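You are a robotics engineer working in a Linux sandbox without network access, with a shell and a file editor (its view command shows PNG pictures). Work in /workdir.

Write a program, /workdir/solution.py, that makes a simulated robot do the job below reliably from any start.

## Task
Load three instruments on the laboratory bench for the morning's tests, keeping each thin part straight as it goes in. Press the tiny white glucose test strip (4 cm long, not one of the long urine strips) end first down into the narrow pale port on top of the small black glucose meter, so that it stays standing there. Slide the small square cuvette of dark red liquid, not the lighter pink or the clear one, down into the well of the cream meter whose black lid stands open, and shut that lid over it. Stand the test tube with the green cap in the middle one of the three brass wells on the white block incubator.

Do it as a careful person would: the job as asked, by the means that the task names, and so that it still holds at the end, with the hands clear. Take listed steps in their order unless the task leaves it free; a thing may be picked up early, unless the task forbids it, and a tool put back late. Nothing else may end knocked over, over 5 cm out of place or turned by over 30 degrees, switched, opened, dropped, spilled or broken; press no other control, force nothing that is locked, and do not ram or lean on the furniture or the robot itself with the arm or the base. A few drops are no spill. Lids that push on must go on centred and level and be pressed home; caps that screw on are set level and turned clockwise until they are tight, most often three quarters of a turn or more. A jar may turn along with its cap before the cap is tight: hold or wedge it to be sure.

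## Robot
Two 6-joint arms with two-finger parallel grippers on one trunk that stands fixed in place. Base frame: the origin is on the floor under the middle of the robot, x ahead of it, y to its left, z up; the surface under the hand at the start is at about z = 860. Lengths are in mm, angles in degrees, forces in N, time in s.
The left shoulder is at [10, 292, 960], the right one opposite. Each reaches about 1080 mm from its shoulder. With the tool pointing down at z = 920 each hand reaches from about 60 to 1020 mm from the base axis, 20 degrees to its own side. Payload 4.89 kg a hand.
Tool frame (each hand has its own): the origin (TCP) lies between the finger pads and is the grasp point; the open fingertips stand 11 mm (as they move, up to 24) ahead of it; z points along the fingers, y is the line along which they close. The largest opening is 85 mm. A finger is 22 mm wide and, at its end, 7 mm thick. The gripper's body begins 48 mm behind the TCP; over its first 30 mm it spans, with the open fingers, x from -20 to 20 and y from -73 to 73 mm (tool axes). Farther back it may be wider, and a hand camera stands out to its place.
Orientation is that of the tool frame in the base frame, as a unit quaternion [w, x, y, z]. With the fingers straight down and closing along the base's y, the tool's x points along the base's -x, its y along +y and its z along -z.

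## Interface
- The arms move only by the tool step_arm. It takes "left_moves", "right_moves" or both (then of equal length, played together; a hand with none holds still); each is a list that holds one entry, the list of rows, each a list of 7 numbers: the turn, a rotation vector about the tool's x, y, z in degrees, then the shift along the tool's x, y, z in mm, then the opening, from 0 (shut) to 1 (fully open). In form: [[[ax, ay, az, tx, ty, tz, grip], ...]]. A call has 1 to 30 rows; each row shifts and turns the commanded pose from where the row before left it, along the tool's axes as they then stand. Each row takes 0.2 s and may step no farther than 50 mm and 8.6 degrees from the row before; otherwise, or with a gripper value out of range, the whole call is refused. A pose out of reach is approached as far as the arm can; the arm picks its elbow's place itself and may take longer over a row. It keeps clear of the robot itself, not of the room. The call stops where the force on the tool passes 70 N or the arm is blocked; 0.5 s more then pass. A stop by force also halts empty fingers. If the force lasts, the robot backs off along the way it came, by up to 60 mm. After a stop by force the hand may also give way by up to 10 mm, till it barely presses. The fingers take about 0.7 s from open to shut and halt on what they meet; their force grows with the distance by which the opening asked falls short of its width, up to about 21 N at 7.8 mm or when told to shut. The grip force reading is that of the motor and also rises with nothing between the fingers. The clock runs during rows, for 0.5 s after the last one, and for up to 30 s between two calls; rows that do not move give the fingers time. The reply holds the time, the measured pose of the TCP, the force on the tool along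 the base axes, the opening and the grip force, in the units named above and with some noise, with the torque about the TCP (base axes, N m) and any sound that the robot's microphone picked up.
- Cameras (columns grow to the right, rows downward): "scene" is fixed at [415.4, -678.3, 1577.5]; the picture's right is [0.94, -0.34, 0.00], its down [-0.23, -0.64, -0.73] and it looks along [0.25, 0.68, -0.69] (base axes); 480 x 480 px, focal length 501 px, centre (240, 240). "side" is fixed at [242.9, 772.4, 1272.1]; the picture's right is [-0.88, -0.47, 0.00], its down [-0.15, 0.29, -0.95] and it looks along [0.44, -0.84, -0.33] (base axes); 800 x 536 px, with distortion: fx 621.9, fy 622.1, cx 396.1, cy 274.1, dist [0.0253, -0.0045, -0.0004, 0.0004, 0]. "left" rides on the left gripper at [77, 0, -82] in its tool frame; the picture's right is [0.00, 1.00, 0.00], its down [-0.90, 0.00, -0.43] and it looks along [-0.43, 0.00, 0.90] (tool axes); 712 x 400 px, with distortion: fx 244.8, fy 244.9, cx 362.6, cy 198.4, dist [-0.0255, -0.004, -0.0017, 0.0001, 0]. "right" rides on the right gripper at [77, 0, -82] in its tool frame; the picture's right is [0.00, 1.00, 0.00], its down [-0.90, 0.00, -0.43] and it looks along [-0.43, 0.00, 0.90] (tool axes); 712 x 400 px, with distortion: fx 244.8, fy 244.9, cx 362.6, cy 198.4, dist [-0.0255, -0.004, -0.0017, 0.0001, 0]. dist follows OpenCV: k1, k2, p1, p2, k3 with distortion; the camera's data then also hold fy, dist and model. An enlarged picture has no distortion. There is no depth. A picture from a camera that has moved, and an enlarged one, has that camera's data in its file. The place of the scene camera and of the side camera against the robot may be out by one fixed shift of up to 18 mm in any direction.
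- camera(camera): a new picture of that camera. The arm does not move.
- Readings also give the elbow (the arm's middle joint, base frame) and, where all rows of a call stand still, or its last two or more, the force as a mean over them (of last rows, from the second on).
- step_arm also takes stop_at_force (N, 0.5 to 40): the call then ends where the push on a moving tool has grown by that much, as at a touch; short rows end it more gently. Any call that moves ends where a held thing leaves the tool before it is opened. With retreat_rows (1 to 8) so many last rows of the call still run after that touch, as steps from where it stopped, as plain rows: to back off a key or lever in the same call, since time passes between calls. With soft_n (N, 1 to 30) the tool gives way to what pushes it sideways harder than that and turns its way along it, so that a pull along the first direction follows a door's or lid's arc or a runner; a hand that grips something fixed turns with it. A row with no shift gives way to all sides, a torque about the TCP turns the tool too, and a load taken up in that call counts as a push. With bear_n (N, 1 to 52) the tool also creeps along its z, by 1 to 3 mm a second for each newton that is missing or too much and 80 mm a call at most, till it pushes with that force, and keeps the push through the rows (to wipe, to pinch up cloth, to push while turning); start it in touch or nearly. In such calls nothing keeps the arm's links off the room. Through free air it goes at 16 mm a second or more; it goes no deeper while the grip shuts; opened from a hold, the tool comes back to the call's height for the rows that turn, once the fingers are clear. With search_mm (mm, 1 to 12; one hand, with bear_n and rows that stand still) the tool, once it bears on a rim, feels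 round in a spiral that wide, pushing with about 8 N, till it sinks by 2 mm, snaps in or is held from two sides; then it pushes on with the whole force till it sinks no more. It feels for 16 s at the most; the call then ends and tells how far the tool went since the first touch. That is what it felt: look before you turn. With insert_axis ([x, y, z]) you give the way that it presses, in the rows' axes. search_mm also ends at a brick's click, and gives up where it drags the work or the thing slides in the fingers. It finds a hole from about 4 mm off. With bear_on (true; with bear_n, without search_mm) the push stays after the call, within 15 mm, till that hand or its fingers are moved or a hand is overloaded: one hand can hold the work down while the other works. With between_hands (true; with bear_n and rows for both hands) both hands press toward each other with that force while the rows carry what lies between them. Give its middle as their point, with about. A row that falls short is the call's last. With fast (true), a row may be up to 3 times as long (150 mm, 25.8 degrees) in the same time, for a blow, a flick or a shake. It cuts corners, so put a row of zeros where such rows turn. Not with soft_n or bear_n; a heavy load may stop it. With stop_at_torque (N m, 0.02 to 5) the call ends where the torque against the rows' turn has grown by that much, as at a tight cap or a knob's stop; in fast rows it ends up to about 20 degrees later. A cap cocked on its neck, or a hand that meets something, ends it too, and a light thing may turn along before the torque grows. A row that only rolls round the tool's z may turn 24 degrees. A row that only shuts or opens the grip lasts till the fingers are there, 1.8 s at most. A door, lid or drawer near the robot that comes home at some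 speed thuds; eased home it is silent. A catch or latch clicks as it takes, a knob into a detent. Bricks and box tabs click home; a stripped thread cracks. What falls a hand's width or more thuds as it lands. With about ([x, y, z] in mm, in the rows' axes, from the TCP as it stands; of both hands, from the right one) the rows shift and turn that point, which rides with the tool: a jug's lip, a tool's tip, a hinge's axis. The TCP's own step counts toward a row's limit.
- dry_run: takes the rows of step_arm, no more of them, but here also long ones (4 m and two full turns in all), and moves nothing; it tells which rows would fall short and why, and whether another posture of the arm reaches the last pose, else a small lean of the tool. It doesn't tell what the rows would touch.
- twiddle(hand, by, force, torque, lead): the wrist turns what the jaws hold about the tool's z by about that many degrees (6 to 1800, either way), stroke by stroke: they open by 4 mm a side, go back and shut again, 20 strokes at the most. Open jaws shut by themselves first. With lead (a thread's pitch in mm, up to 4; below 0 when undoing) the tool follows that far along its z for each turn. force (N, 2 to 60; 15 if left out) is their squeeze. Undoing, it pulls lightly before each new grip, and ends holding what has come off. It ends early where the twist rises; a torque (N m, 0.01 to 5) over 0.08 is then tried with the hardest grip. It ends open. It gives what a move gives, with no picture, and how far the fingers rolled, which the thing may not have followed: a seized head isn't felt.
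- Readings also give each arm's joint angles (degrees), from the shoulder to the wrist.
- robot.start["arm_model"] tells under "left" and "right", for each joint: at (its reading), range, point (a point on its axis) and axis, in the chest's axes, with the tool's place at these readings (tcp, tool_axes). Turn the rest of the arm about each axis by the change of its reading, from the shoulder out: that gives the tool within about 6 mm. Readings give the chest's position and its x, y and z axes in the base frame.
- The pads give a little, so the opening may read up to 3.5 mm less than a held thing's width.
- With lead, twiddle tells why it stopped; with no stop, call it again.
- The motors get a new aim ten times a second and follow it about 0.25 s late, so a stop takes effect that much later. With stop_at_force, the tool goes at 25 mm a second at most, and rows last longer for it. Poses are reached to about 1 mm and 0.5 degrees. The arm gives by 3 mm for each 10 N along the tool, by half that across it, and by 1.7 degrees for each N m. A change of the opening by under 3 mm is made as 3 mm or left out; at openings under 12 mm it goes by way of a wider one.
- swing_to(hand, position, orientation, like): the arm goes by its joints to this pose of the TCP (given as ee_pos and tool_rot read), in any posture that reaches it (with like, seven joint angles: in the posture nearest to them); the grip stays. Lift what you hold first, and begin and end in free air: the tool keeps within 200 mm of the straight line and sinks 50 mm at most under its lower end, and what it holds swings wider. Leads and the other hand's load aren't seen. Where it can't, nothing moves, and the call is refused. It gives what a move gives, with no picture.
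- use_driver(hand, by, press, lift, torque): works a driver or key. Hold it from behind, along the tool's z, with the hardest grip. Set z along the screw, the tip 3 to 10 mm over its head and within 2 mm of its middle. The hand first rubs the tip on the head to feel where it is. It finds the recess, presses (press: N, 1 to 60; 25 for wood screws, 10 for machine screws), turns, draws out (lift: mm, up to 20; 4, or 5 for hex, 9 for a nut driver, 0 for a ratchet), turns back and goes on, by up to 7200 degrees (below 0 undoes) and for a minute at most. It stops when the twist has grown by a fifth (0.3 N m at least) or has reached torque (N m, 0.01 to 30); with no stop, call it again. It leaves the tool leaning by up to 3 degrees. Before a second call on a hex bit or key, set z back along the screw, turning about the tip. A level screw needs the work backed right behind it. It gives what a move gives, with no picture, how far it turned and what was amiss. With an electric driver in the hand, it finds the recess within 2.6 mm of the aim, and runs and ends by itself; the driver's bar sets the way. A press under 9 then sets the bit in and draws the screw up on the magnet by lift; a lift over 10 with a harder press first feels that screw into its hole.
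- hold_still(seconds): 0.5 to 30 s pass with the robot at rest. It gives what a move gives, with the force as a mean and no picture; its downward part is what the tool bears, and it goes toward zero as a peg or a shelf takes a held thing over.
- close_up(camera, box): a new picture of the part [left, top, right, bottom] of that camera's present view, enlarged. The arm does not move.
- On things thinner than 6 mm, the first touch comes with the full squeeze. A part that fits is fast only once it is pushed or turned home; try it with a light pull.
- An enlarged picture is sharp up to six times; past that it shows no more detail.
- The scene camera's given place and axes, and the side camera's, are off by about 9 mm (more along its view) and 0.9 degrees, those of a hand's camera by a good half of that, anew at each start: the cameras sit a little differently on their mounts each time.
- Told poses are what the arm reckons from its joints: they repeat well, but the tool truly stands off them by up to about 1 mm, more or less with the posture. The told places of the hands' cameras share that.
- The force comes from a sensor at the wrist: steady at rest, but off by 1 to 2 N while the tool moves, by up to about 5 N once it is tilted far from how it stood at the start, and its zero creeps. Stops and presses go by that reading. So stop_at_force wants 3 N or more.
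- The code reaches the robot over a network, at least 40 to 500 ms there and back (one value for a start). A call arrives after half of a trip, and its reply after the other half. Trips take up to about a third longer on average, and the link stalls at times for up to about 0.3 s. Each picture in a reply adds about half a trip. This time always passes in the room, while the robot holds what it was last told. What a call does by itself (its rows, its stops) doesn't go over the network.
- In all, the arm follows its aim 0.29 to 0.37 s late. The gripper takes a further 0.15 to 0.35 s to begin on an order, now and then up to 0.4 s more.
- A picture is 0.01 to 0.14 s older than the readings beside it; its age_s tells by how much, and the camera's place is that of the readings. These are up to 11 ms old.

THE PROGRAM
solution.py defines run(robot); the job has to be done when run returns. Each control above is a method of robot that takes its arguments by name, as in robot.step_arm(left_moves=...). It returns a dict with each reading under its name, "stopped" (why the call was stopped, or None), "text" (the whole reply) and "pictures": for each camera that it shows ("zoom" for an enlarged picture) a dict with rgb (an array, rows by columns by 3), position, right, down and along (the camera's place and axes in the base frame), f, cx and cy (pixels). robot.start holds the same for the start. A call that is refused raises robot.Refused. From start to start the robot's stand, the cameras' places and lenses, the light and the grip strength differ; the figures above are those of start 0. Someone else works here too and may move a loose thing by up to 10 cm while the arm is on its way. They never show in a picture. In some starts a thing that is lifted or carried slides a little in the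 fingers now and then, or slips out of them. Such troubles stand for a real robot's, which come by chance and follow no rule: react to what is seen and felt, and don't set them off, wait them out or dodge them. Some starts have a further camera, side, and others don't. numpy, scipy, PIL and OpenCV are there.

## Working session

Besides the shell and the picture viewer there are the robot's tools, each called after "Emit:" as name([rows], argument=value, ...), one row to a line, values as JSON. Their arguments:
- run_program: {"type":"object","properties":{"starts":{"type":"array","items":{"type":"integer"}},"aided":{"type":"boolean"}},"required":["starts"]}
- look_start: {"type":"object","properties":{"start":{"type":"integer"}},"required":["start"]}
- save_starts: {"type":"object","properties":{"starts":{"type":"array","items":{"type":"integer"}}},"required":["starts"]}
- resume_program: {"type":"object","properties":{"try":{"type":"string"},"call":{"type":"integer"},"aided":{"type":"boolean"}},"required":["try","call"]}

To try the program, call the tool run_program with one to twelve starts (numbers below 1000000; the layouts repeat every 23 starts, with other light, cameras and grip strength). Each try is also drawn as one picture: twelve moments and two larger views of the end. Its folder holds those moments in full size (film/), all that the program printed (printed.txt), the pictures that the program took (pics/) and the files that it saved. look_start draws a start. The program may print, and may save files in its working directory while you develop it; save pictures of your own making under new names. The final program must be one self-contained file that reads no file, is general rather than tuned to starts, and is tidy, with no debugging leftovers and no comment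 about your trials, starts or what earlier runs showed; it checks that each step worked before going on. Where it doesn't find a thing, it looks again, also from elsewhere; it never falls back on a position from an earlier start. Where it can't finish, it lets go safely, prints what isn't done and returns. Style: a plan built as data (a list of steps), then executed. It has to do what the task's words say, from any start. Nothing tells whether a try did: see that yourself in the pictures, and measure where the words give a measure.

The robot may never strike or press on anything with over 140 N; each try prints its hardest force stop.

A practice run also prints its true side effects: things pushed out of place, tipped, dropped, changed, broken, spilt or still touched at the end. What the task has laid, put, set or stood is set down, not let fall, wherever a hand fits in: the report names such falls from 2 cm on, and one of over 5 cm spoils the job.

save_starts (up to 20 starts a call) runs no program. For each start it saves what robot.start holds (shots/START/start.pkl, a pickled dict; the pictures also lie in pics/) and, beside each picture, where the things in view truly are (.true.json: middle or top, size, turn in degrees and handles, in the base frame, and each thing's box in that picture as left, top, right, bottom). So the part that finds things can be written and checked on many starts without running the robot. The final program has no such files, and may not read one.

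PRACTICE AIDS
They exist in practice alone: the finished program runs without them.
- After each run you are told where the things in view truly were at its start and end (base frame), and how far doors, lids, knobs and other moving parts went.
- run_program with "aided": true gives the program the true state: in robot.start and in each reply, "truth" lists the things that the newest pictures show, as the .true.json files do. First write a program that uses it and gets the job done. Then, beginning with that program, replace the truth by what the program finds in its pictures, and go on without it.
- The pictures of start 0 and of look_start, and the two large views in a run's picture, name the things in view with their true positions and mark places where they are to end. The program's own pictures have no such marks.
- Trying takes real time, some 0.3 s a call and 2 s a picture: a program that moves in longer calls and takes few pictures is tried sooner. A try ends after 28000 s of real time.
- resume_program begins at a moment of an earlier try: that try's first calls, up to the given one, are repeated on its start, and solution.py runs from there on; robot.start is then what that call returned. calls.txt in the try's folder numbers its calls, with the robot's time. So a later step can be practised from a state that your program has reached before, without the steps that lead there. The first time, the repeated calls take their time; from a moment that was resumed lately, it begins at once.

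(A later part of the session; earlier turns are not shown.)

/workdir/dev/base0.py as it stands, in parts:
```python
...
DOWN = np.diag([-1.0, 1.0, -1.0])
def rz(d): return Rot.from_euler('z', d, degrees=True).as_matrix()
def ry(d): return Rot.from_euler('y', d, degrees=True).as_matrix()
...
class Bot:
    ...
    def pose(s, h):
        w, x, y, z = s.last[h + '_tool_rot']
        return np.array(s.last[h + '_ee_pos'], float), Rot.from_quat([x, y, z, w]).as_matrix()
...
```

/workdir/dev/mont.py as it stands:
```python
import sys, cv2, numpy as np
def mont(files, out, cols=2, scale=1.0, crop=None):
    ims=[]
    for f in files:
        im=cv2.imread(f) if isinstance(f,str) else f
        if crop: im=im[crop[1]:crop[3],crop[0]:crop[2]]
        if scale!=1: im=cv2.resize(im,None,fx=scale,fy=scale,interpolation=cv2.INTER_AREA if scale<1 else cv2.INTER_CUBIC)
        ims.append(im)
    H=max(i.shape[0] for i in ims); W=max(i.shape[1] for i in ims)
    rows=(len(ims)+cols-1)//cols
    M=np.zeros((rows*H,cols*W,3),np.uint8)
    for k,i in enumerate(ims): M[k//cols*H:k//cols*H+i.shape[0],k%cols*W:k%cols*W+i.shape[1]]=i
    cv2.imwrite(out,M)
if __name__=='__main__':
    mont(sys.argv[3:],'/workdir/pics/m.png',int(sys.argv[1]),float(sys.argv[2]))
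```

```bash
cd /workdir/runs/005_start0; sed -e 's/None \[\]//' -e 's/right t //' printed.txt | cut -c1-150 | head -78; python3 ../../dev/mont.py 2 1 s2.png s3.png s5.png s6.png s7.png s8.png
```

```text
3.4 [689.9, -380.0, 999.6] [0.0, 0.708, 0.706, 0.001] F [-0.3, 0.5, 0.5] open 85.3 0.0 
5.1 [689.9, -379.9, 999.7] [0.0, 0.708, 0.707, 0.001] F [-0.1, 0.4, 0.3] open 29.5 0.0 
   TRUTH glucose strip [690.0, -380.0, 884.0] -90.0 0 None
6.6 [689.8, -380.2, 936.0] [0.0, 0.708, 0.707, 0.001] F [0.5, 0.0, 0.8] open 29.5 0.1 
8.0 [689.8, -380.2, 936.1] [0.001, 0.708, 0.707, 0.002] F [0.7, -0.2, 0.8] open 29.5 0.0 
9.3 [690.0, -379.1, 936.0] [-0.001, 0.705, 0.71, -0.005] F [0.0, 0.1, 1.5] open 29.5 0.3 
10.6 [690.6, -380.6, 910.9] [0.001, 0.708, 0.706, 0.001] F [0.4, 0.5, 0.0] open 29.5 0.0 
12.0 [689.6, -380.0, 910.6] [0.001, 0.708, 0.706, 0.001] F [0.8, 0.5, 0.6] open 29.5 0.1 
13.3 [690.2, -380.3, 911.4] [-0.003, 0.708, 0.707, -0.001] F [0.2, 0.4, 0.2] open 29.5 0.1 
15.2 [690.2, -380.3, 911.4] [-0.003, 0.708, 0.707, -0.001] F [0.0, 0.2, 0.2] open 1.4 14.3 
   TRUTH glucose strip [690.0, -380.0, 884.0] -90.0 0 None
17.1 [690.1, -380.1, 941.4] [0.001, 0.705, 0.71, 0.001] F [0.4, 0.3, -0.3] open 1.4 14.8 
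   TRUTH glucose strip [690.0, -380.0, 914.0] -90.0 0 None
18.6 [690.0, -379.2, 1001.2] [0.001, 0.708, 0.707, 0.001] F [0.4, 0.5, -0.6] open 1.4 14.0 
19.9 [609.7, -419.9, 1000.8] [-0.001, 0.707, 0.707, -0.002] F [0.7, 0.5, -0.3] open 1.4 14.3 
21.2 [609.6, -420.0, 1000.8] [-0.001, 0.707, 0.707, -0.002] F [1.1, 0.5, -0.3] open 1.4 14.6 
22.6 [610.5, -420.3, 1001.8] [0.001, 0.707, 0.707, 0.002] F [0.7, 0.3, -0.3] open 1.4 14.8 
   TRUTH glucose strip [611.0, -420.0, 974.0] -90.0 0 None
23.9 [609.3, -419.7, 983.3] [0.001, 0.707, 0.707, 0.002] F [1.1, 0.5, 0.6] open 1.4 14.9 
25.2 [610.7, -420.2, 984.7] [-0.001, 0.707, 0.707, -0.002] F [0.1, 0.3, 0.5] open 1.4 14.1 
26.6 [609.8, -419.9, 983.4] [-0.001, 0.707, 0.707, -0.002] F [0.0, 0.4, 0.0] open 1.4 14.7 
   TRUTH glucose strip [610.0, -420.0, 956.0] -90.0 0 None
29.7 [609.6, -419.8, 967.6] [0.001, 0.707, 0.707, 0.002] F [0.2, 0.3, 1.5] open 1.4 14.2 stopped in row 11 (right hand): the force on the tool changed
   TRUTH glucose strip [610.0, -420.0, 940.0] -90.0 0 None
31.6 [609.5, -419.8, 967.7] [0.001, 0.707, 0.707, 0.002] F [0.1, 0.1, 1.3] open 29.9 0.1 
32.9 [610.1, -419.9, 1017.0] [0.001, 0.707, 0.707, -0.003] F [0.7, 0.1, 0.0] open 29.9 0.0 
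   TRUTH glucose strip [610.0, -420.0, 940.0] -90.0 0 None
36.4 [600.8, -299.9, 1050.2] [0.261, 0.002, 0.965, 0.003] F [0.6, -1.9, -1.0] open 29.9 0.1 
38.6 [589.0, -60.5, 999.2] [0.26, 0.0, 0.966, -0.001] F [0.0, -1.2, 0.5] open 29.9 0.1 
   TRUTH sample cuvette [610.0, -60.0, 888.0] -90.0 0 None
39.9 [589.1, -60.6, 999.3] [0.26, 0.0, 0.966, -0.001] F [0.2, -1.2, 0.3] open 32.8 0.0 
41.2 [603.7, -59.9, 944.4] [0.256, 0.0, 0.967, 0.001] F [0.1, -1.1, 0.2] open 32.8 0.0 
42.5 [604.4, -60.4, 944.6] [0.26, 0.0, 0.966, 0.0] F [-0.2, -0.8, -0.1] open 32.8 0.0 
43.9 [603.4, -59.8, 944.6] [0.26, 0.0, 0.966, 0.0] F [0.1, -1.5, -0.2] open 32.8 0.0 
45.2 [604.5, -60.4, 913.9] [0.259, 0.0, 0.966, -0.001] F [0.3, -1.4, 0.0] open 32.8 0.0 
46.5 [603.5, -60.0, 914.0] [0.259, 0.0, 0.966, -0.001] F [0.4, -1.3, 0.0] open 32.8 0.1 
47.9 [603.9, -58.8, 915.1] [0.259, 0.0, 0.966, -0.001] F [0.4, -1.4, -0.8] open 32.8 0.1 
49.8 [605.1, -59.2, 914.8] [0.255, 0.001, 0.967, 0.001] F [0.3, -1.0, -0.4] open 13.0 20.3 
   TRUTH sample cuvette [610.0, -59.0, 888.0] -90.0 1 None
51.7 [602.7, -60.1, 944.5] [0.259, 0.0, 0.966, -0.001] F [0.2, -1.1, -0.1] open 13.0 21.0 
   TRUTH sample cuvette [608.0, -60.0, 918.0] -90.0 1 None
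53.3 [604.0, -60.4, 1019.3] [0.259, -0.004, 0.966, 0.0] F [-0.1, -1.0, -0.8] open 13.0 20.8 
55.6 [899.4, -81.0, 1019.4] [0.261, 0.002, 0.965, 0.0] F [0.2, -1.4, -0.4] open 13.0 20.8 
57.0 [898.7, -79.7, 1020.5] [0.258, -0.002, 0.966, 0.004] F [0.5, -1.3, -0.7] open 13.0 20.6 
58.3 [898.5, -79.5, 1018.6] [0.26, 0.002, 0.966, -0.004] F [0.4, -1.4, -0.2] open 13.0 20.6 
   TRUTH sample cuvette [904.0, -80.0, 990.0] -90.0 1 None
59.6 [899.3, -80.1, 1005.5] [0.258, -0.002, 0.966, 0.004] F [0.4, -1.5, 0.7] open 13.0 21.1 
61.0 [899.5, -80.0, 1005.6] [0.256, 0.002, 0.967, -0.002] F [0.4, -0.8, 0.1] open 13.0 21.0 
62.4 [898.7, -79.8, 1005.7] [0.261, 0.002, 0.965, -0.004] F [0.3, -1.6, 0.0] open 13.0 20.6 
   TRUTH sample cuvette [904.0, -80.0, 977.0] -90.0 1 None
66.1 [898.7, -80.3, 983.9] [0.257, -0.004, 0.966, 0.002] F [0.3, -1.1, 1.5] open 13.0 21.2 stopped in row 15 (right hand): the force on the tool chang
   TRUTH sample cuvette [904.0, -80.0, 955.0] -90.0 1 None
68.0 [898.7, -80.3, 983.9] [0.257, -0.004, 0.966, 0.002] F [0.0, -1.3, 0.5] open 32.0 0.1 
69.1 [879.3, -79.9, 1021.1] [0.261, -0.001, 0.965, -0.001] F [0.5, -1.4, 0.1] open 32.0 0.1 
   TRUTH sample cuvette [905.0, -80.0, 955.0] -90.0 0 None
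71.2 [879.3, -80.0, 1021.0] [0.261, -0.001, 0.965, -0.001] F [0.7, -1.4, 0.0] open 60.1 0.1 
72.8 [860.4, -79.7, 1060.1] [0.404, -0.001, 0.915, 0.001] F [0.8, -2.1, -1.0] open 60.1 0.1 
74.5 [961.1, -81.0, 1051.8] [0.408, 0.003, 0.913, 0.0] F [0.4, -1.7, -0.4] open 60.1 0.0 
77.0 [991.5, -79.7, 1045.9] [0.408, -0.002, 0.913, 0.002] F [0.5, -1.8, -0.3] open 60.1 0.1 
79.5 [991.9, -80.2, 1046.4] [0.408, -0.001, 0.913, 0.001] F [-1.3, -5.6, -0.2] open 43.9 20.4 
81.3 [974.8, -80.2, 1054.1] [0.408, 0.0, 0.913, -0.002] F [1.7, -4.2, -1.3] open 43.9 21.5 
83.2 [954.2, -80.3, 1059.4] [0.408, 0.001, 0.913, -0.001] F [1.6, -5.4, 0.1] open 43.9 21.4 
85.0 [935.1, -80.0, 1061.2] [0.405, -0.001, 0.914, 0.001] F [2.2, -5.9, -1.5] open 43.9 21.3 
   TRUTH haemoglobin meter lid [959.0, -80.0, 990.0] None None 65.2
86.9 [915.6, -79.5, 1059.2] [0.406, -0.001, 0.914, 0.001] F [1.9, -6.6, -0.3] open 43.9 20.6 
88.6 [896.3, -80.2, 1053.6] [0.408, 0.002, 0.913, -0.001] F [1.8, -6.2, 0.8] open 43.9 20.5 
90.4 [879.0, -80.5, 1045.0] [0.407, -0.001, 0.914, 0.002] F [1.7, -6.0, 0.3] open 43.9 21.1 
   TRUTH haemoglobin meter lid [929.0, -80.0, 987.0] None None 35.3
92.3 [862.3, -80.2, 1033.3] [0.407, 0.0, 0.914, -0.001] F [0.5, -6.3, 0.0] open 43.9 20.6 
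94.0 [849.3, -80.1, 1020.2] [0.408, 0.0, 0.913, -0.002] F [0.5, -7.8, 0.9] open 43.9 20.4 
96.0 [837.9, -80.0, 1003.3] [0.407, 0.0, 0.914, -0.001] F [1.0, -8.3, 0.8] open 43.9 21.1 
   TRUTH haemoglobin meter lid [904.0, -80.0, 970.0] None None 5.2
98.7 [833.0, -80.3, 993.6] [0.409, 0.001, 0.912, -0.002] F [5.2, -6.4, 7.7] open 43.9 20.5 
ght_grasp_force: 20.5
right_joint angles: [18.6, 39.2, 0.0, 82.7, 168.6, 104.0, 12.7]
right_elbow: [313.0, -328.1, 1288.9]
right joints allow a turn about the tool's z of: [160.0, -180.0]
chest position: [0.0, -0.1, 960.0]
```

View /workdir/pics/m.png

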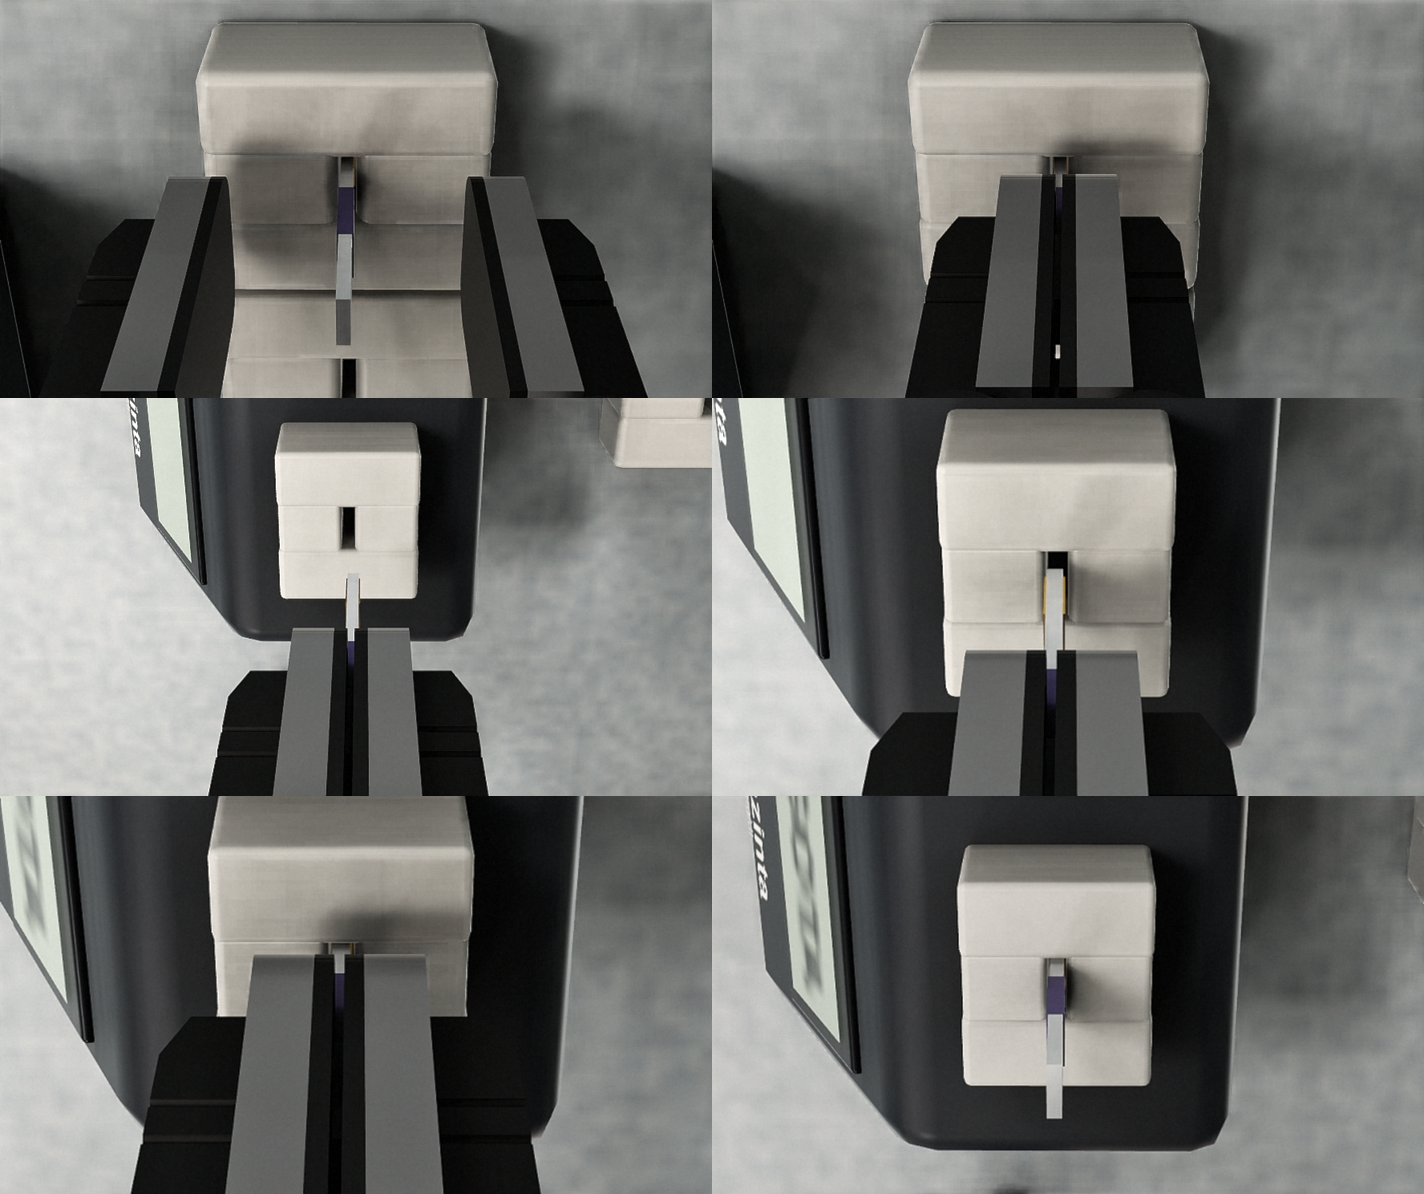

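```bash
cd /workdir; cp solution.py dev/aided1.py; cat dev/base0.py - > solution.py <<'E'

def run(robot):
    b = Bot(robot); h = 'right'
    C = list(b.pose(h))
    def go(p, R=None, n=None, extra=1, tag='', **kw):
        R = C[1] if R is None else R
        rv = Rot.from_matrix(C[1].T @ R).as_rotvec(degrees=True); d = np.array(p, float) - C[0]
        n = n or max(1, int(np.ceil(max(np.linalg.norm(d) / 45, np.linalg.norm(rv) / 8))))
        rows = []; Q = C[1]
        for i in range(n):
            rows.append([float(v) for v in [*(rv / n), *(Q.T @ d / n), 1]]); Q = Q @ Rot.from_rotvec(rv / n, degrees=True).as_matrix()
        b.last = robot.step_arm(right_moves=[rows + [[0, 0, 0, 0, 0, 0, 1]] * extra], **kw)
        C[:] = [np.array(p, float), R]
        m, M = b.pose(h)
        print(tag, np.round(d, 1), 't', b.last['clock'], 'err', np.round(m - C[0], 1), np.round(Rot.from_matrix(M @ R.T).as_rotvec(degrees=True), 2), b.last[h + '_joint angles'])
    R = rz(-90) @ DOWN
    go([610, -420, 1020], R)
    go(C[0], tag='still'); go(C[0], tag='still')
    for d in [(0, 0, -20), (0, 0, -5), (0, 0, -1), (.2, 0, 0), (.2, 0, 0), (.2, 0, 0), (.2, 0, 0), (.5, 0, 0), (-.2, 0, 0), (-.2, 0, 0), (-.5, 0, 0), (-1, 0, 0), (0, .3, 0), (0, .3, 0), (0, -.3, 0), (0, 0, -2), (0, 0, 5), (.3, 0, -5), (0, 0, 5), (.3, .3, -5), (.3, 0, -2), (-.3, 0, -2), (0, -.3, -2), (0, 0, -2)]:
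        go(C[0] + d)
    go(C[0] + [0, 0, -6], n=6, tag='slow', stop_at_force=4)
    go(C[0] + [0, 0, -2], n=2, tag='slow', stop_at_force=4)
    go([650, -300, 1100], DOWN); go([700, -100, 1100], ry(-30) @ DOWN); go([900, -80, 1020]); go([900, -80, 1010]); go([900, -80, 1005]); go([900, -80, 1000])
    go([610, -420, 1100], R); go([610, -420, 1020], R);  go([610, -420, 1000], R)
E
```

```text
(no output)
```

Emit:
run_program(starts=[0])

```text
start 0: the program ran to its end; ended at 53 s after 38 calls; force stops 0; side effects: none; picture: runs/006_start0/film.png
truly, at the start (base frame, mm): glucose strip middle [690.0, -380.0, 884.0], turned -90.0 degrees; glucose meter strip port top [610.0, -420.0, 920.0], turned -90.0 degrees; sample cuvette middle [610.0, -60.0, 888.0], turned -90.0 degrees; haemoglobin meter cuvette well top [905.0, -80.0, 932.0], turned -90.0 degrees; haemoglobin meter lid middle [986.0, -80.0, 977.0], turned to 95.0 degrees (shut 0.0, open 95.0); reagent tube middle [600.0, 450.0, 915.0], turned -90.0 degrees; block incubator middle well top [905.0, 150.0, 948.0], turned -90.0 degrees; blood tube middle [580.0, 200.0, 915.0], turned -90.0 degrees; blood tube middle [620.0, 160.0, 915.0], turned -90.0 degrees; blood tube middle [580.0, 280.0, 915.0], turned -90.0 degrees; blood tube middle [620.0, 240.0, 915.0], turned -90.0 degrees; sample rack middle [600.0, 220.0, 885.0], turned -90.0 degrees; blank cuvette middle [610.0, -20.0, 888.0], turned -90.0 degrees; cuvette stand middle [610.0, -60.0, 870.0], turned -90.0 degrees; control cuvette middle [610.0, -100.0, 888.0], turned -90.0 degrees; block incubator heat dial middle [768.0, 108.0, 919.0], turned to 0.0 degrees (shut 0.0, open 90.0)
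truly, at the end (base frame, mm): glucose strip middle [690.0, -380.0, 884.0], turned -90.0 degrees; glucose meter strip port top [610.0, -420.0, 920.0], turned -90.0 degrees; sample cuvette middle [610.0, -60.0, 888.0], turned -90.0 degrees; haemoglobin meter cuvette well top [905.0, -80.0, 932.0], turned -90.0 degrees; haemoglobin meter lid middle [986.0, -80.0, 977.0], turned to 95.0 degrees (shut 0.0, open 95.0); reagent tube middle [600.0, 450.0, 915.0], turned -90.0 degrees; block incubator middle well top [905.0, 150.0, 948.0], turned -90.0 degrees; glucose meter middle [595.0, -420.0, 897.0], turned -90.0 degrees; dropper cap middle [600.0, -510.0, 911.0], turned -90.0 degrees; control dropper middle [600.0, -510.0, 890.0], turned -90.0 degrees; strip stand middle [690.0, -398.0, 869.0], turned -90.0 degrees; label printer power switch middle [768.0, -366.0, 902.0], turned to -0.0 degrees (shut 0.0, open 24.0); urine strip reader power switch middle [796.0, -500.0, 944.0], turned to -0.0 degrees (shut 0.0, open 24.0); label printer print key middle [800.0, -350.0, 937.0], slid to -0.0 (shut 0.0, open 2.0); sponge middle [600.0, -230.0, 876.0]; urine strip reader start key middle [797.0, -590.0, 944.0], slid to -0.0 (shut 0.0, open 2.0)
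truly, parts that move: haemoglobin meter lid turns from 0 (shut) to 95 (open) degrees: 95 at the start, 95 to 95 on the way, 95 at the end; block incubator heat dial turns from 0 (shut) to 90 (open) degrees: 0 at the start, 0 to 0 on the way, 0 at the end; label printer power switch turns from 0 (shut) to 24 (open) degrees: -0 at the start, -0 to -0 on the way, -0 at the end; urine strip reader power switch turns from 0 (shut) to 24 (open) degrees: -0 at the start, -0 to -0 on the way, -0 at the end; label printer print key slides from 0 (shut) to 2 (open) mm: -0 at the start, -0 to -0 on the way, -0 at the end; urine strip reader start key slides from 0 (shut) to 2 (open) mm: -0 at the start, -0 to -0 on the way, -0 at the end; label printer lid turns from 0 (shut) to 95 (open) degrees: -0 at the start, -0 to -0 on the way, -0 at the end; haemoglobin meter read key slides from 0 (shut) to 2 (open) mm: -0 at the start, -0 to -0 on the way, -0 at the end
11.5, 89.8, 75.8]
 [0.  0.3 0. ] t 20.6 err [0.3 0.1 0.2] [ 0.24 -0.08  0.08] [-14.2, 9.2, 0.0, 102.3, 111.5, 89.8, 75.8]
 [0.  0.3 0. ] t 21.7 err [ 0.3 -0.2  0.2] [ 0.24 -0.08  0.08] [-14.2, 9.2, 0.0, 102.3, 111.5, 89.8, 75.8]
 [ 0.  -0.3  0. ] t 22.9 err [0.3 0.1 0.2] [ 0.24 -0.08  0.08] [-14.2, 9.2, 0.0, 102.3, 111.5, 89.8, 75.8]
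 [ 0.  0. -2.] t 24.0 err [0.3 0.2 0. ] [ 0.24 -0.08  0.08] [-14.2, 9.3, 0.0, 102.5, 111.8, 89.8, 75.8]
 [0. 0. 5.] t 25.2 err [0.1 0.1 0.3] [ 0.24 -0.08  0.08] [-14.2, 9.0, 0.0, 102.0, 111.0, 89.8, 75.8]
 [ 0.3  0.  -5. ] t 26.3 err [-0.1  0.2  0.1] [ 0.24 -0.08  0.08] [-14.2, 9.3, 0.0, 102.5, 111.8, 89.8, 75.8]
 [0. 0. 5.] t 27.4 err [-0.2  0.1  0.3] [ 0.24 -0.08  0.08] [-14.2, 9.0, 0.0, 102.0, 111.0, 89.8, 75.8]
 [ 0.3  0.3 -5. ] t 28.6 err [-0.5 -0.1  0.3] [ 0.24 -0.08  0.08] [-14.2, 9.3, 0.0, 102.4, 111.8, 89.8, 75.8]
 [ 0.3  0.  -2. ] t 29.8 err [-0.7 -0.1  0.4] [ 0.24 -0.08  0.08] [-14.2, 9.4, 0.0, 102.6, 112.1, 89.8, 75.8]
 [-0.3  0.  -2. ] t 30.9 err [-0.4  0.   0.4] [ 0.24 -0.08  0.08] [-14.2, 9.5, 0.0, 102.8, 112.4, 89.8, 75.8]
 [ 0.  -0.3 -2. ] t 32.0 err [-0.4  0.3  0.2] [ 0.24 -0.08  0.08] [-14.2, 9.6, 0.0, 103.0, 112.7, 89.8, 75.8]
 [ 0.  0. -2.] t 33.2 err [-0.6  0.4  0.3] [ 0.24 -0.08  0.08] [-14.2, 9.7, 0.0, 103.2, 112.9, 89.8, 75.8]
slow [ 0.  0. -6.] t 35.3 err [0.2 0.1 0.1] [ 0.24 -0.08  0.08] [-14.2, 10.1, 0.0, 103.7, 113.8, 89.8, 75.8]
slow [ 0.  0. -2.] t 36.7 err [0.2 0.4 0.3] [ 0.24 -0.08  0.08] [-14.2, 10.2, 0.0, 103.9, 114.1, 89.8, 75.8]
 [ 40.  119.7 124. ] t 40.0 err [-0.2  0.1 -0.4] [-0.11 -0.11  0.  ] [-1.3, 13.0, 0.0, 81.7, 94.8, 90.1, -1.3]
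 [ 50. 200.   0.] t 42.0 err [-0.4  0.2 -0.4] [ 0.17  0.34 -0.19] [19.0, 17.7, 0.0, 87.5, 133.6, 99.2, 16.9]
 [200.  20. -80.] t 43.9 err [-0.6 -0.2 -1.3] [-0.08  0.09 -0.14] [15.7, 46.9, 0.0, 53.3, 129.2, 97.9, 13.8]
 [  0.   0. -10.] t 45.1 err [-0.3 -0.3  0. ] [-0.05 -0.02 -0.25] [15.6, 47.2, 0.0, 54.2, 130.5, 97.9, 13.8]
 [ 0.  0. -5.] t 46.2 err [-0.5 -0.2 -0.2] [-0.05 -0.02 -0.25] [15.6, 47.4, 0.0, 54.6, 131.0, 97.9, 13.8]
 [ 0.  0. -5.] t 47.4 err [-0.2  0.1 -0.8] [-0.05 -0.02 -0.25] [15.7, 47.7, 0.0, 55.0, 131.7, 97.9, 13.8]
 [-290. -340.  100.] t 50.7 err [ 0.2  0.6 -0.5] [ 0.08  0.08 -0.16] [-14.0, 6.0, 0.0, 90.0, 95.9, 90.0, 76.1]
 [  0.   0. -80.] t 52.1 err [-0.6  0.4 -0.8] [-0.    0.16 -0.16] [-14.1, 8.1, 0.0, 99.6, 107.5, 90.0, 76.0]
 [  0.   0. -20.] t 53.2 err [ 0.3  0.1 -0.5] [-0.    0.16 -0.16] [-14.1, 9.1, 0.0, 101.5, 110.4, 90.0, 76.0]
```

```bash
cd /workdir; head -17 runs/006_start0/printed.txt
```

```text
 [ 186.2 -207.2 -240.3] t 3.4 err [0.3 0.1 0.5] [ 0.24 -0.08 -0.  ] [-14.2, 8.1, 0.0, 99.5, 107.6, 89.7, 75.8]
still [0. 0. 0.] t 4.5 err [0.3 0.1 0.5] [ 0.24 -0.08  0.08] [-14.2, 8.1, 0.0, 99.6, 107.6, 89.8, 75.7]
still [0. 0. 0.] t 5.7 err [0.3 0.2 0.4] [ 0.24 -0.08  0.08] [-14.2, 8.1, 0.0, 99.6, 107.6, 89.8, 75.7]
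 [  0.   0. -20.] t 6.8 err [0.  0.2 0.2] [ 0.24 -0.08  0.08] [-14.2, 8.9, 0.0, 101.6, 110.6, 89.8, 75.7]
 [ 0.  0. -5.] t 8.0 err [0.1 0.1 0.2] [ 0.24 -0.08  0.08] [-14.2, 9.2, 0.0, 102.1, 111.3, 89.8, 75.8]
 [ 0.  0. -1.] t 9.1 err [0.  0.1 0.1] [ 0.24 -0.08  0.08] [-14.2, 9.2, 0.0, 102.2, 111.5, 89.8, 75.8]
 [0.2 0.  0. ] t 10.2 err [-0.2  0.1  0.1] [ 0.24 -0.08  0.08] [-14.2, 9.2, 0.0, 102.2, 111.5, 89.8, 75.8]
 [0.2 0.  0. ] t 11.4 err [-0.4  0.1  0.1] [ 0.24 -0.08  0.08] [-14.2, 9.2, 0.0, 102.2, 111.5, 89.8, 75.8]
 [0.2 0.  0. ] t 12.6 err [-0.6  0.1  0.1] [ 0.24 -0.08  0.08] [-14.2, 9.2, 0.0, 102.2, 111.5, 89.8, 75.8]
 [0.2 0.  0. ] t 13.7 err [-0.2  0.1  0.3] [ 0.24 -0.08  0.08] [-14.2, 9.3, 0.0, 102.1, 111.5, 89.8, 75.8]
 [0.5 0.  0. ] t 14.8 err [-0.7  0.1  0.3] [ 0.24 -0.08  0.08] [-14.2, 9.3, 0.0, 102.1, 111.5, 89.8, 75.8]
 [-0.2  0.   0. ] t 16.0 err [-0.5  0.1  0.3] [ 0.24 -0.08  0.08] [-14.2, 9.3, 0.0, 102.1, 111.5, 89.8, 75.8]
 [-0.2  0.   0. ] t 17.1 err [-0.3  0.1  0.3] [ 0.24 -0.08  0.08] [-14.2, 9.3, 0.0, 102.1, 111.5, 89.8, 75.8]
 [-0.5  0.   0. ] t 18.3 err [0.2 0.1 0.3] [ 0.24 -0.08  0.08] [-14.2, 9.3, 0.0, 102.1, 111.5, 89.8, 75.8]
 [-1.  0.  0.] t 19.4 err [0.3 0.4 0.2] [ 0.24 -0.08  0.08] [-14.2, 9.2, 0.0, 102.3, 111.5, 89.8, 75.8]
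 [0.  0.3 0. ] t 20.6 err [0.3 0.1 0.2] [ 0.24 -0.08  0.08] [-14.2, 9.2, 0.0, 102.3, 111.5, 89.8, 75.8]
 [0.  0.3 0. ] t 21.7 err [ 0.3 -0.2  0.2] [ 0.24 -0.08  0.08] [-14.2, 9.2, 0.0, 102.3, 111.5, 89.8, 75.8]
```

```bash
cd /workdir/runs/005_start0; python3 ../../dev/mont.py 3 0.67 c0.png c1.png c3.png c5.png c6.png c7.png c8.png l0.png l1.png l35.png l9.png t0.png t1.png t3.png t4.png t5.png t6.png t8.png
```

```text
(no output)
```

View /workdir/pics/m.png

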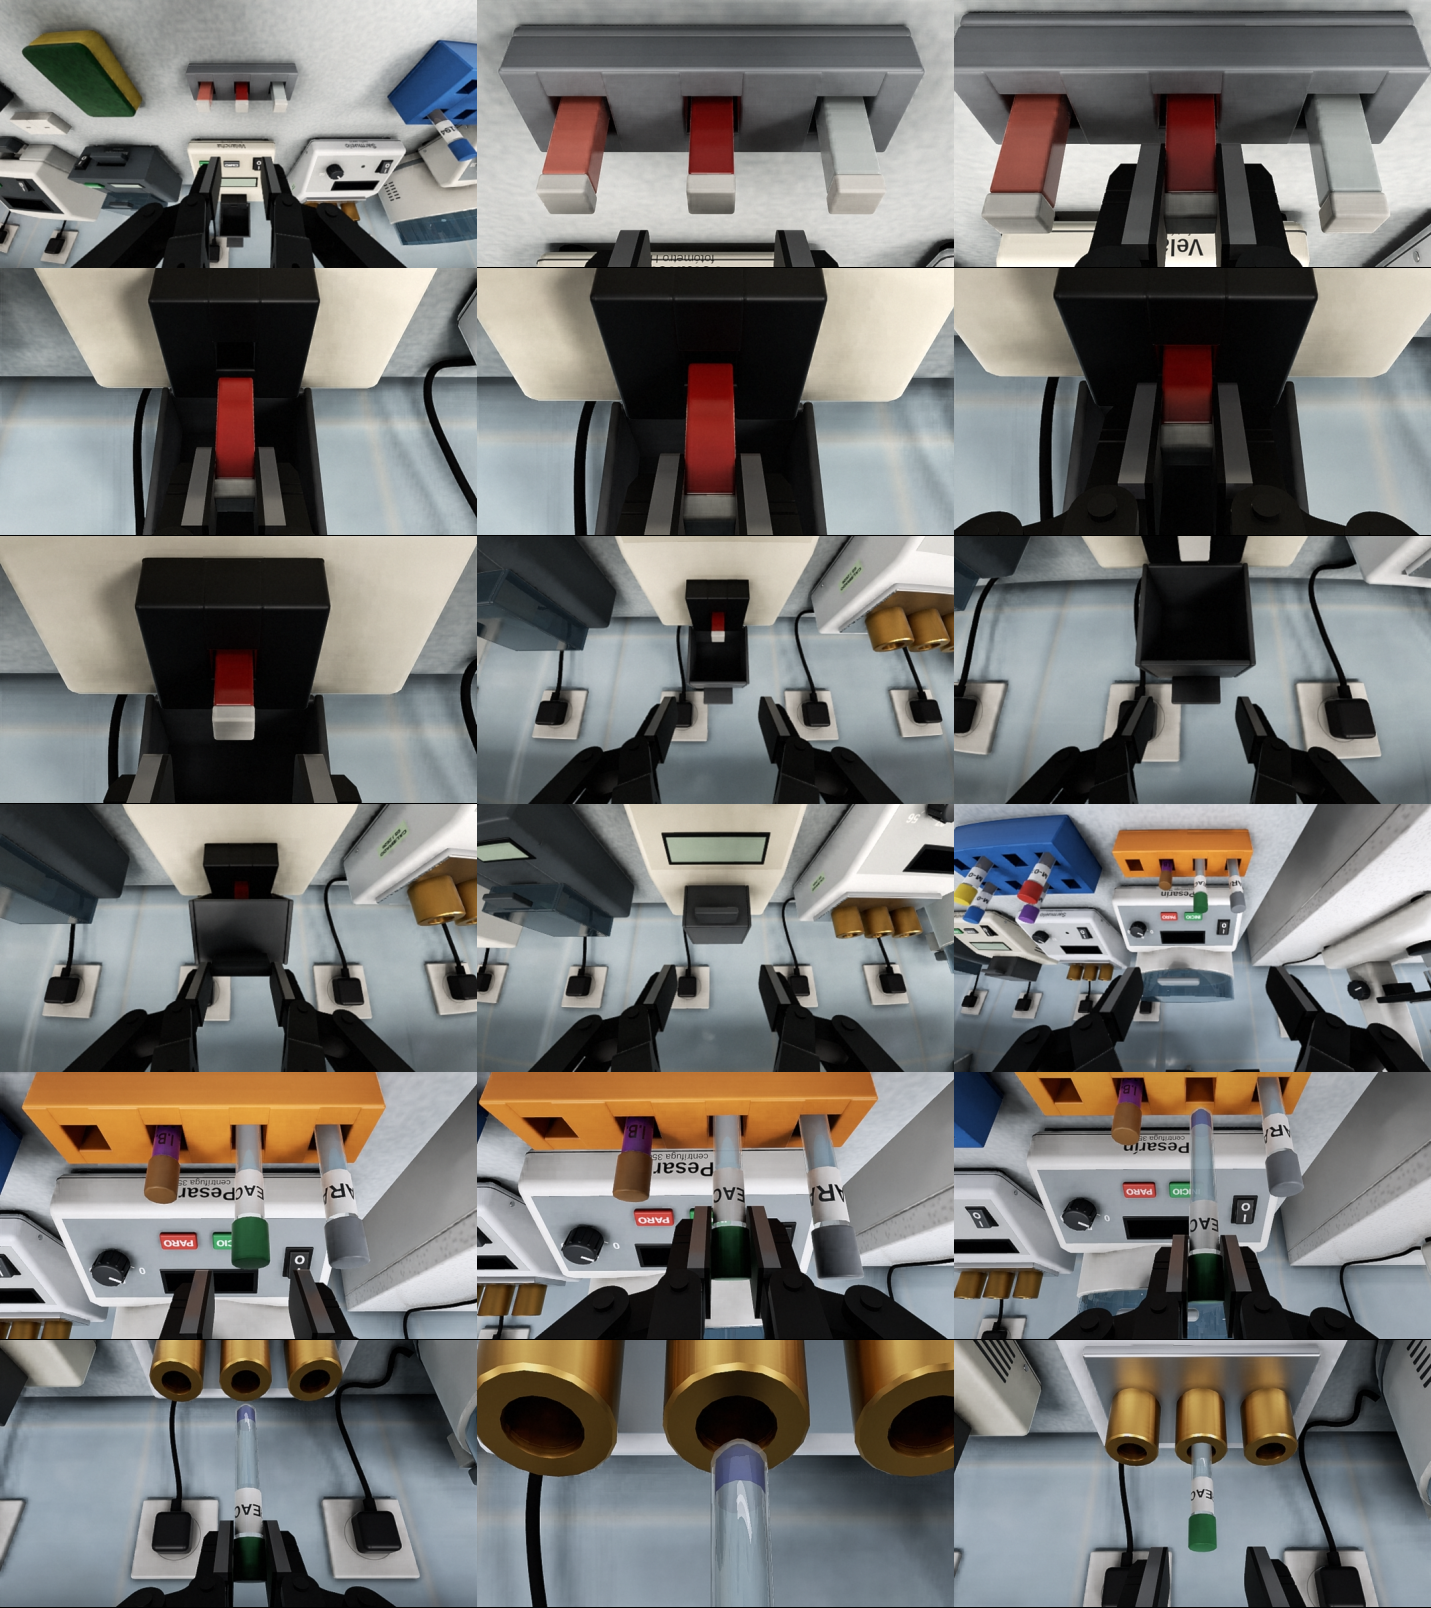

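```bash
cd /workdir
cat > dev/base1.py <<'E'
import pickle, time
import numpy as np, cv2
from scipy.spatial.transform import Rotation as Rot

DOWN = np.diag([-1.0, 1.0, -1.0])
def rz(d): return Rot.from_euler('z', d, degrees=True).as_matrix()
def ry(d): return Rot.from_euler('y', d, degrees=True).as_matrix()
def rx(d): return Rot.from_euler('x', d, degrees=True).as_matrix()
def find(r, name):
    for t in r['truth']:
        if t['name'] == name: return t
class Bot:
    def __init__(s, robot):
        s.robot = robot; s.last = robot.start; s.log = []; s.trace = []; s.tag = ''
        s.grip = {h: min(1, s.last[h + '_opening'] / 85) for h in ('left', 'right')}
        s.aim = {h: s.pose(h) for h in ('left', 'right')}
    def pose(s, h):
        w, x, y, z = s.last[h + '_tool_rot']
        return np.array(s.last[h + '_ee_pos'], float), Rot.from_quat([x, y, z, w]).as_matrix()
    def move(s, h, p1, R1=None, step=45, turn=8, extra=1, **kw):
        p0, R0 = s.aim[h]
        R1 = R0 if R1 is None else R1
        rv = Rot.from_matrix(R0.T @ R1).as_rotvec(degrees=True)
        d = np.array(p1, float) - p0
        n = min(30 - extra, max(1, int(np.ceil(max(np.linalg.norm(d) / step, np.linalg.norm(rv) / turn)))))
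        out = []; R = R0
        for i in range(n):
            out.append([*(rv / n), *(R.T @ d / n), s.grip[h]])
            R = R @ Rot.from_rotvec(rv / n, degrees=True).as_matrix()
        out += [[0] * 6 + [s.grip[h]]] * extra
        s.last = r = s.robot.step_arm(**{h + '_moves': [[[float(v) for v in r] for r in out]]}, **kw)
        s.aim[h] = (np.array(p1, float), R1)
        if r['stopped'] or np.linalg.norm(s.pose(h)[0] - p1) > 2: s.aim[h] = (s.pose(h)[0], R1 if 'lies on' in str(r['stopped']) else s.pose(h)[1])
        s.trace.append((s.tag, h, {k: v for k, v in r.items() if k != 'pictures'}))
        return r
    def jaw(s, h, mm):
        s.grip[h] = float(np.clip(mm / 85, 0, 1))
        return s.move(h, *s.aim[h])
    def keep(s, name, h, r, cam):
        pic = r['pictures'][cam]
        s.log.append(dict(name=name, hand=h, pic=pic, truth=r.get('truth'), last={k: v for k, v in s.last.items() if k not in ('pictures', 'truth')}))
        return pic
    def save(s):
        pickle.dump(s.log, open('log.pkl', 'wb')); pickle.dump(s.trace, open('trace.pkl', 'wb'))
    def shot(s, name, h):
        return s.keep(name, h, s.robot.camera(camera=h), h)
    def zoom(s, name, h, pt, half=60):
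        c = s.cam(h); u = c[1].T @ (np.array(pt) - c[0])
        x, y = 362.6 + 244.8 * u[0] / u[2], 198.4 + 244.8 * u[1] / u[2]
        w = half * 1.78; x = np.clip(x, w, 712 - w); y = np.clip(y, half, 400 - half)
        return s.keep(name, h, s.robot.close_up(camera=h, box=[int(x - w), int(y - half), int(x + w), int(y + half)]), 'zoom')
    def cam(s, h):
        p, R = s.pose(h)
        C = np.array([[0, -.9028, -.43], [1, 0, 0], [0, -.43, .9028]])
        return p + R @ np.array([77, 0, -82.]), R @ C
E
cat dev/base1.py - > solution.py <<'E'

def run(robot):
    b = Bot(robot)
    try: job(b)
    finally: b.save()
def job(b):
    def T(n):
        t = find(b.last, n); return np.array(t.get('centre', t.get('top')))
    def yaw(n): return find(b.last, n)['yaw'] + 90
    h = 'right'
    b.tag = 'survey'
    b.move(h, [600, -400, 1130], DOWN); b.shot('ov_r0', h)
    b.move(h, [600, -150, 1130], DOWN); b.shot('ov_r1', h)
    b.move(h, [600, -400, 1080], DOWN)
    b.jaw(h, 85)
    for k, (a, t, dist, dy) in enumerate([(0, 0, 170, 0), (0, 25, 170, 60), (50, 0, 170, -60), (-45, -15, 170, 0), (-90, 20, 190, 60), (-90, 0, 150, -40)]):
        P = T('glucose meter strip port') + [0, 0, 14]
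        R = rz(a) @ ry(-t) @ DOWN
        p = P - R @ (np.array([77, 0, -82.]) + dist * np.array([-.33, 0, .944]) + [0, dy, 0])
        b.move(h, p, R, extra=2); b.zoom('cal%d' % k, h, P, 40)
        if k in (0, 3): b.shot('calw%d' % k, h)
    b.tag = 'strip_go'
    R = rz(-90) @ DOWN
    b.move(h, T('glucose strip') + [0, 0, 110], R); b.jaw(h, 30)
    for i in range(3):
        s = T('glucose strip'); R = rz(-90 + yaw('glucose strip')) @ DOWN
        g = s + [0, 0, 20 - 17 + 24]
        b.move(h, g + [0, 0, 30], R, extra=2)
        if np.linalg.norm(T('glucose strip') - s) < 2: break
    b.zoom('s1', h, s, 45)
    b.move(h, g, R, step=10, extra=2, stop_at_force=6); b.zoom('s2', h, s, 50)
    b.jaw(h, 0); b.tag = 'strip_held'; b.zoom('s3', h, s, 45)
    b.move(h, g + [0, 0, 30], R, step=8); b.zoom('s4', h, s + [0, 0, 25], 45)
    b.move(h, g + [0, 0, 90], R)
    R = rz(-90 + yaw('glucose meter strip port')) @ DOWN
    P = T('glucose meter strip port') + [0, 0, 47]
    b.move(h, P + [0, 0, 34], R, extra=2); b.zoom('s5', h, P + [0, 0, -15], 50)
    P = P + (T('glucose meter strip port') - T('glucose strip')) * [1, 1, 0] * (np.linalg.norm((T('glucose meter strip port') - T('glucose strip'))[:2]) > 1.1)
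    b.move(h, P + [0, 0, 17], R, extra=2); b.zoom('s6', h, P + [0, 0, -27], 34)
    b.move(h, P - [0, 0, 2], R, step=2, stop_at_force=4); b.zoom('s7', h, P + [0, 0, -27], 34)
    b.tag = 'strip_free'
    b.jaw(h, 30); b.move(h, P + [0, 0, 50], R); b.zoom('s8', h, P + [0, 0, -27], 34)
    b.tag = 'well_look'
    R = ry(-30) @ DOWN
    b.move(h, [600, -300, 1080], R); b.jaw(h, 85)
    W = T('haemoglobin meter cuvette well')
    b.move(h, W + [-110, -30, 110], ry(-15) @ DOWN, extra=2); b.zoom('w0', h, W + [0, 0, 20], 60)
    b.move(h, W + [-30, 20, 100], R, extra=2); b.zoom('w1', h, W + [0, 0, 20], 80)
    b.tag = 'cuv_go'
    b.move(h, T('sample cuvette') + [-20, 0, 130], ry(-10) @ DOWN); b.shot('c0', h); b.jaw(h, 32)
    for i in range(3):
        s = T('sample cuvette'); R = rz(yaw('sample cuvette')) @ ry(-30) @ DOWN
        g = s + [0, 0, 23 - 7] - R[:, 2] * 12
        b.move(h, g + [0, 0, 30], R, extra=2)
        if np.linalg.norm(T('sample cuvette') - s) < 2: break
    b.zoom('c1', h, s, 70)
    b.move(h, g, R, step=10, extra=2, stop_at_force=6); b.zoom('c2', h, s, 70)
    b.jaw(h, 0); b.tag = 'cuv_held'
    b.move(h, g + [0, 0, 30], R, step=8); b.zoom('c4', h, s + [0, 0, 30], 70)
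    b.move(h, g + [0, 0, 105], R)
    R = ry(-30) @ DOWN
    P = W + [0, 0, 39] - R[:, 2] * 12
    b.move(h, P + [0, 0, 38], R, extra=2); b.zoom('c5', h, W + [0, 0, 43], 90)
    P = P + (W - T('sample cuvette')) * [1, 1, 0] * (np.linalg.norm((W - T('sample cuvette'))[:2]) > 1.1)
    b.move(h, P + [0, 0, 24], R, extra=2); b.zoom('c6', h, W + [0, 0, 33], 70)
    b.move(h, P - [0, 0, 2], R, step=2, stop_at_force=4); b.zoom('c7', h, W + [0, 0, 33], 70)
    b.tag = 'cuv_free'
    b.jaw(h, 32); b.move(h, P + [-20, 0, 40], R); b.zoom('c8', h, W + [0, 0, 23], 70)
    R = ry(-48) @ DOWN
    piv = W + [43, 0, 0]
    def lid(u, w, a):
        a = np.radians(a)
        return piv + u * np.array([-np.cos(a), 0, np.sin(a)]) + w * np.array([np.sin(a), 0, np.cos(a)])
    tip = R @ [4, 0, 19]
    b.tag = 'lid'
    b.jaw(h, 66)
    b.move(h, W + [-45, 0, 128], R); b.zoom('l0', h, lid(50, 25, 95), 90)
    b.move(h, lid(103, 46.5, 95) - tip + [-30, 0, 5], R)
    b.move(h, lid(103, 46.5, 95) - tip, R, step=5, stop_at_force=5)
    b.jaw(h, 0)
    for a in range(85, 0, -10):
        b.move(h, lid(103, 46.5, a) - tip, R, step=5, stop_at_force=25)
    b.move(h, lid(103, 46.5, -2) - tip, R, step=2, stop_at_force=15)
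    b.jaw(h, 66); b.move(h, W + [-105, 0, 128], R); b.zoom('l9', h, lid(50, 25, 0), 90)
    b.move(h, [500, -300, 1150], DOWN)
    h = 'left'; b.tag = 'tube_go'
    b.move(h, [600, 150, 1130], DOWN); b.shot('ov_l0', h)
    b.move(h, [600, 400, 1130], DOWN); b.shot('ov_l1', h)
    for k, (a, t, dist, dy) in enumerate([(0, 0, 170, 0), (-45, 20, 170, 50), (45, 0, 170, -50), (0, 30, 190, 0)]):
        P = T('reagent tube') + [0, 0, 50]
        R = rz(a) @ ry(-t) @ DOWN
        p = P - R @ (np.array([77, 0, -82.]) + dist * np.array([-.33, 0, .944]) + [0, dy, 0])
        b.move(h, p, R, extra=2); b.zoom('lcal%d' % k, h, P - [0, 0, 30], 80)
    R = ry(-40) @ DOWN
    b.jaw(h, 32)
    for i in range(3):
        s = T('reagent tube')
        g = s + [0, 0, 50 - 12] - R[:, 2] * 10
        b.move(h, g + [0, 0, 30], R, extra=2)
        if np.linalg.norm(T('reagent tube') - s) < 2: break
    b.zoom('t1', h, s + [0, 0, 20], 110)
    b.move(h, g, R, step=10, extra=2, stop_at_force=6)
    b.jaw(h, 0); b.tag = 'tube_held'; b.zoom('t3', h, s + [0, 0, 20], 110)
    b.move(h, g + [0, 0, 50], R, step=8); b.zoom('t4', h, s + [0, 0, 55], 120)
    b.move(h, g + [0, 0, 145], R)
    W = T('block incubator middle well'); P = W + [0, 0, 88] - R[:, 2] * 10
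    b.move(h, [600, P[1], g[2] + 145], R)
    b.move(h, P + [0, 0, 57], R, extra=2); b.zoom('t5', h, W + [0, 0, 85], 140)
    P = P + (W - T('reagent tube')) * [1, 1, 0] * (np.linalg.norm((W - T('reagent tube'))[:2]) > 1.1)
    b.move(h, P + [0, 0, 41], R, extra=2); b.zoom('t6', h, W + [0, 0, 45], 50)
    b.move(h, P - [0, 0, 2], R, step=2, stop_at_force=4); b.zoom('t7', h, W + [0, 0, 60], 110)
    b.tag = 'tube_free'
    b.jaw(h, 32); b.move(h, P + [-40, 0, 40], R); b.zoom('t8', h, W + [0, 0, 50], 110)
    b.move(h, W + [-130, 0, 130], ry(-20) @ DOWN, extra=2); b.zoom('t9', h, W + [0, 0, 50], 80)
    b.move(h, [600, 200, 1150], R)
E
cp solution.py dev/aided2.py
```

```text
(no output)
```

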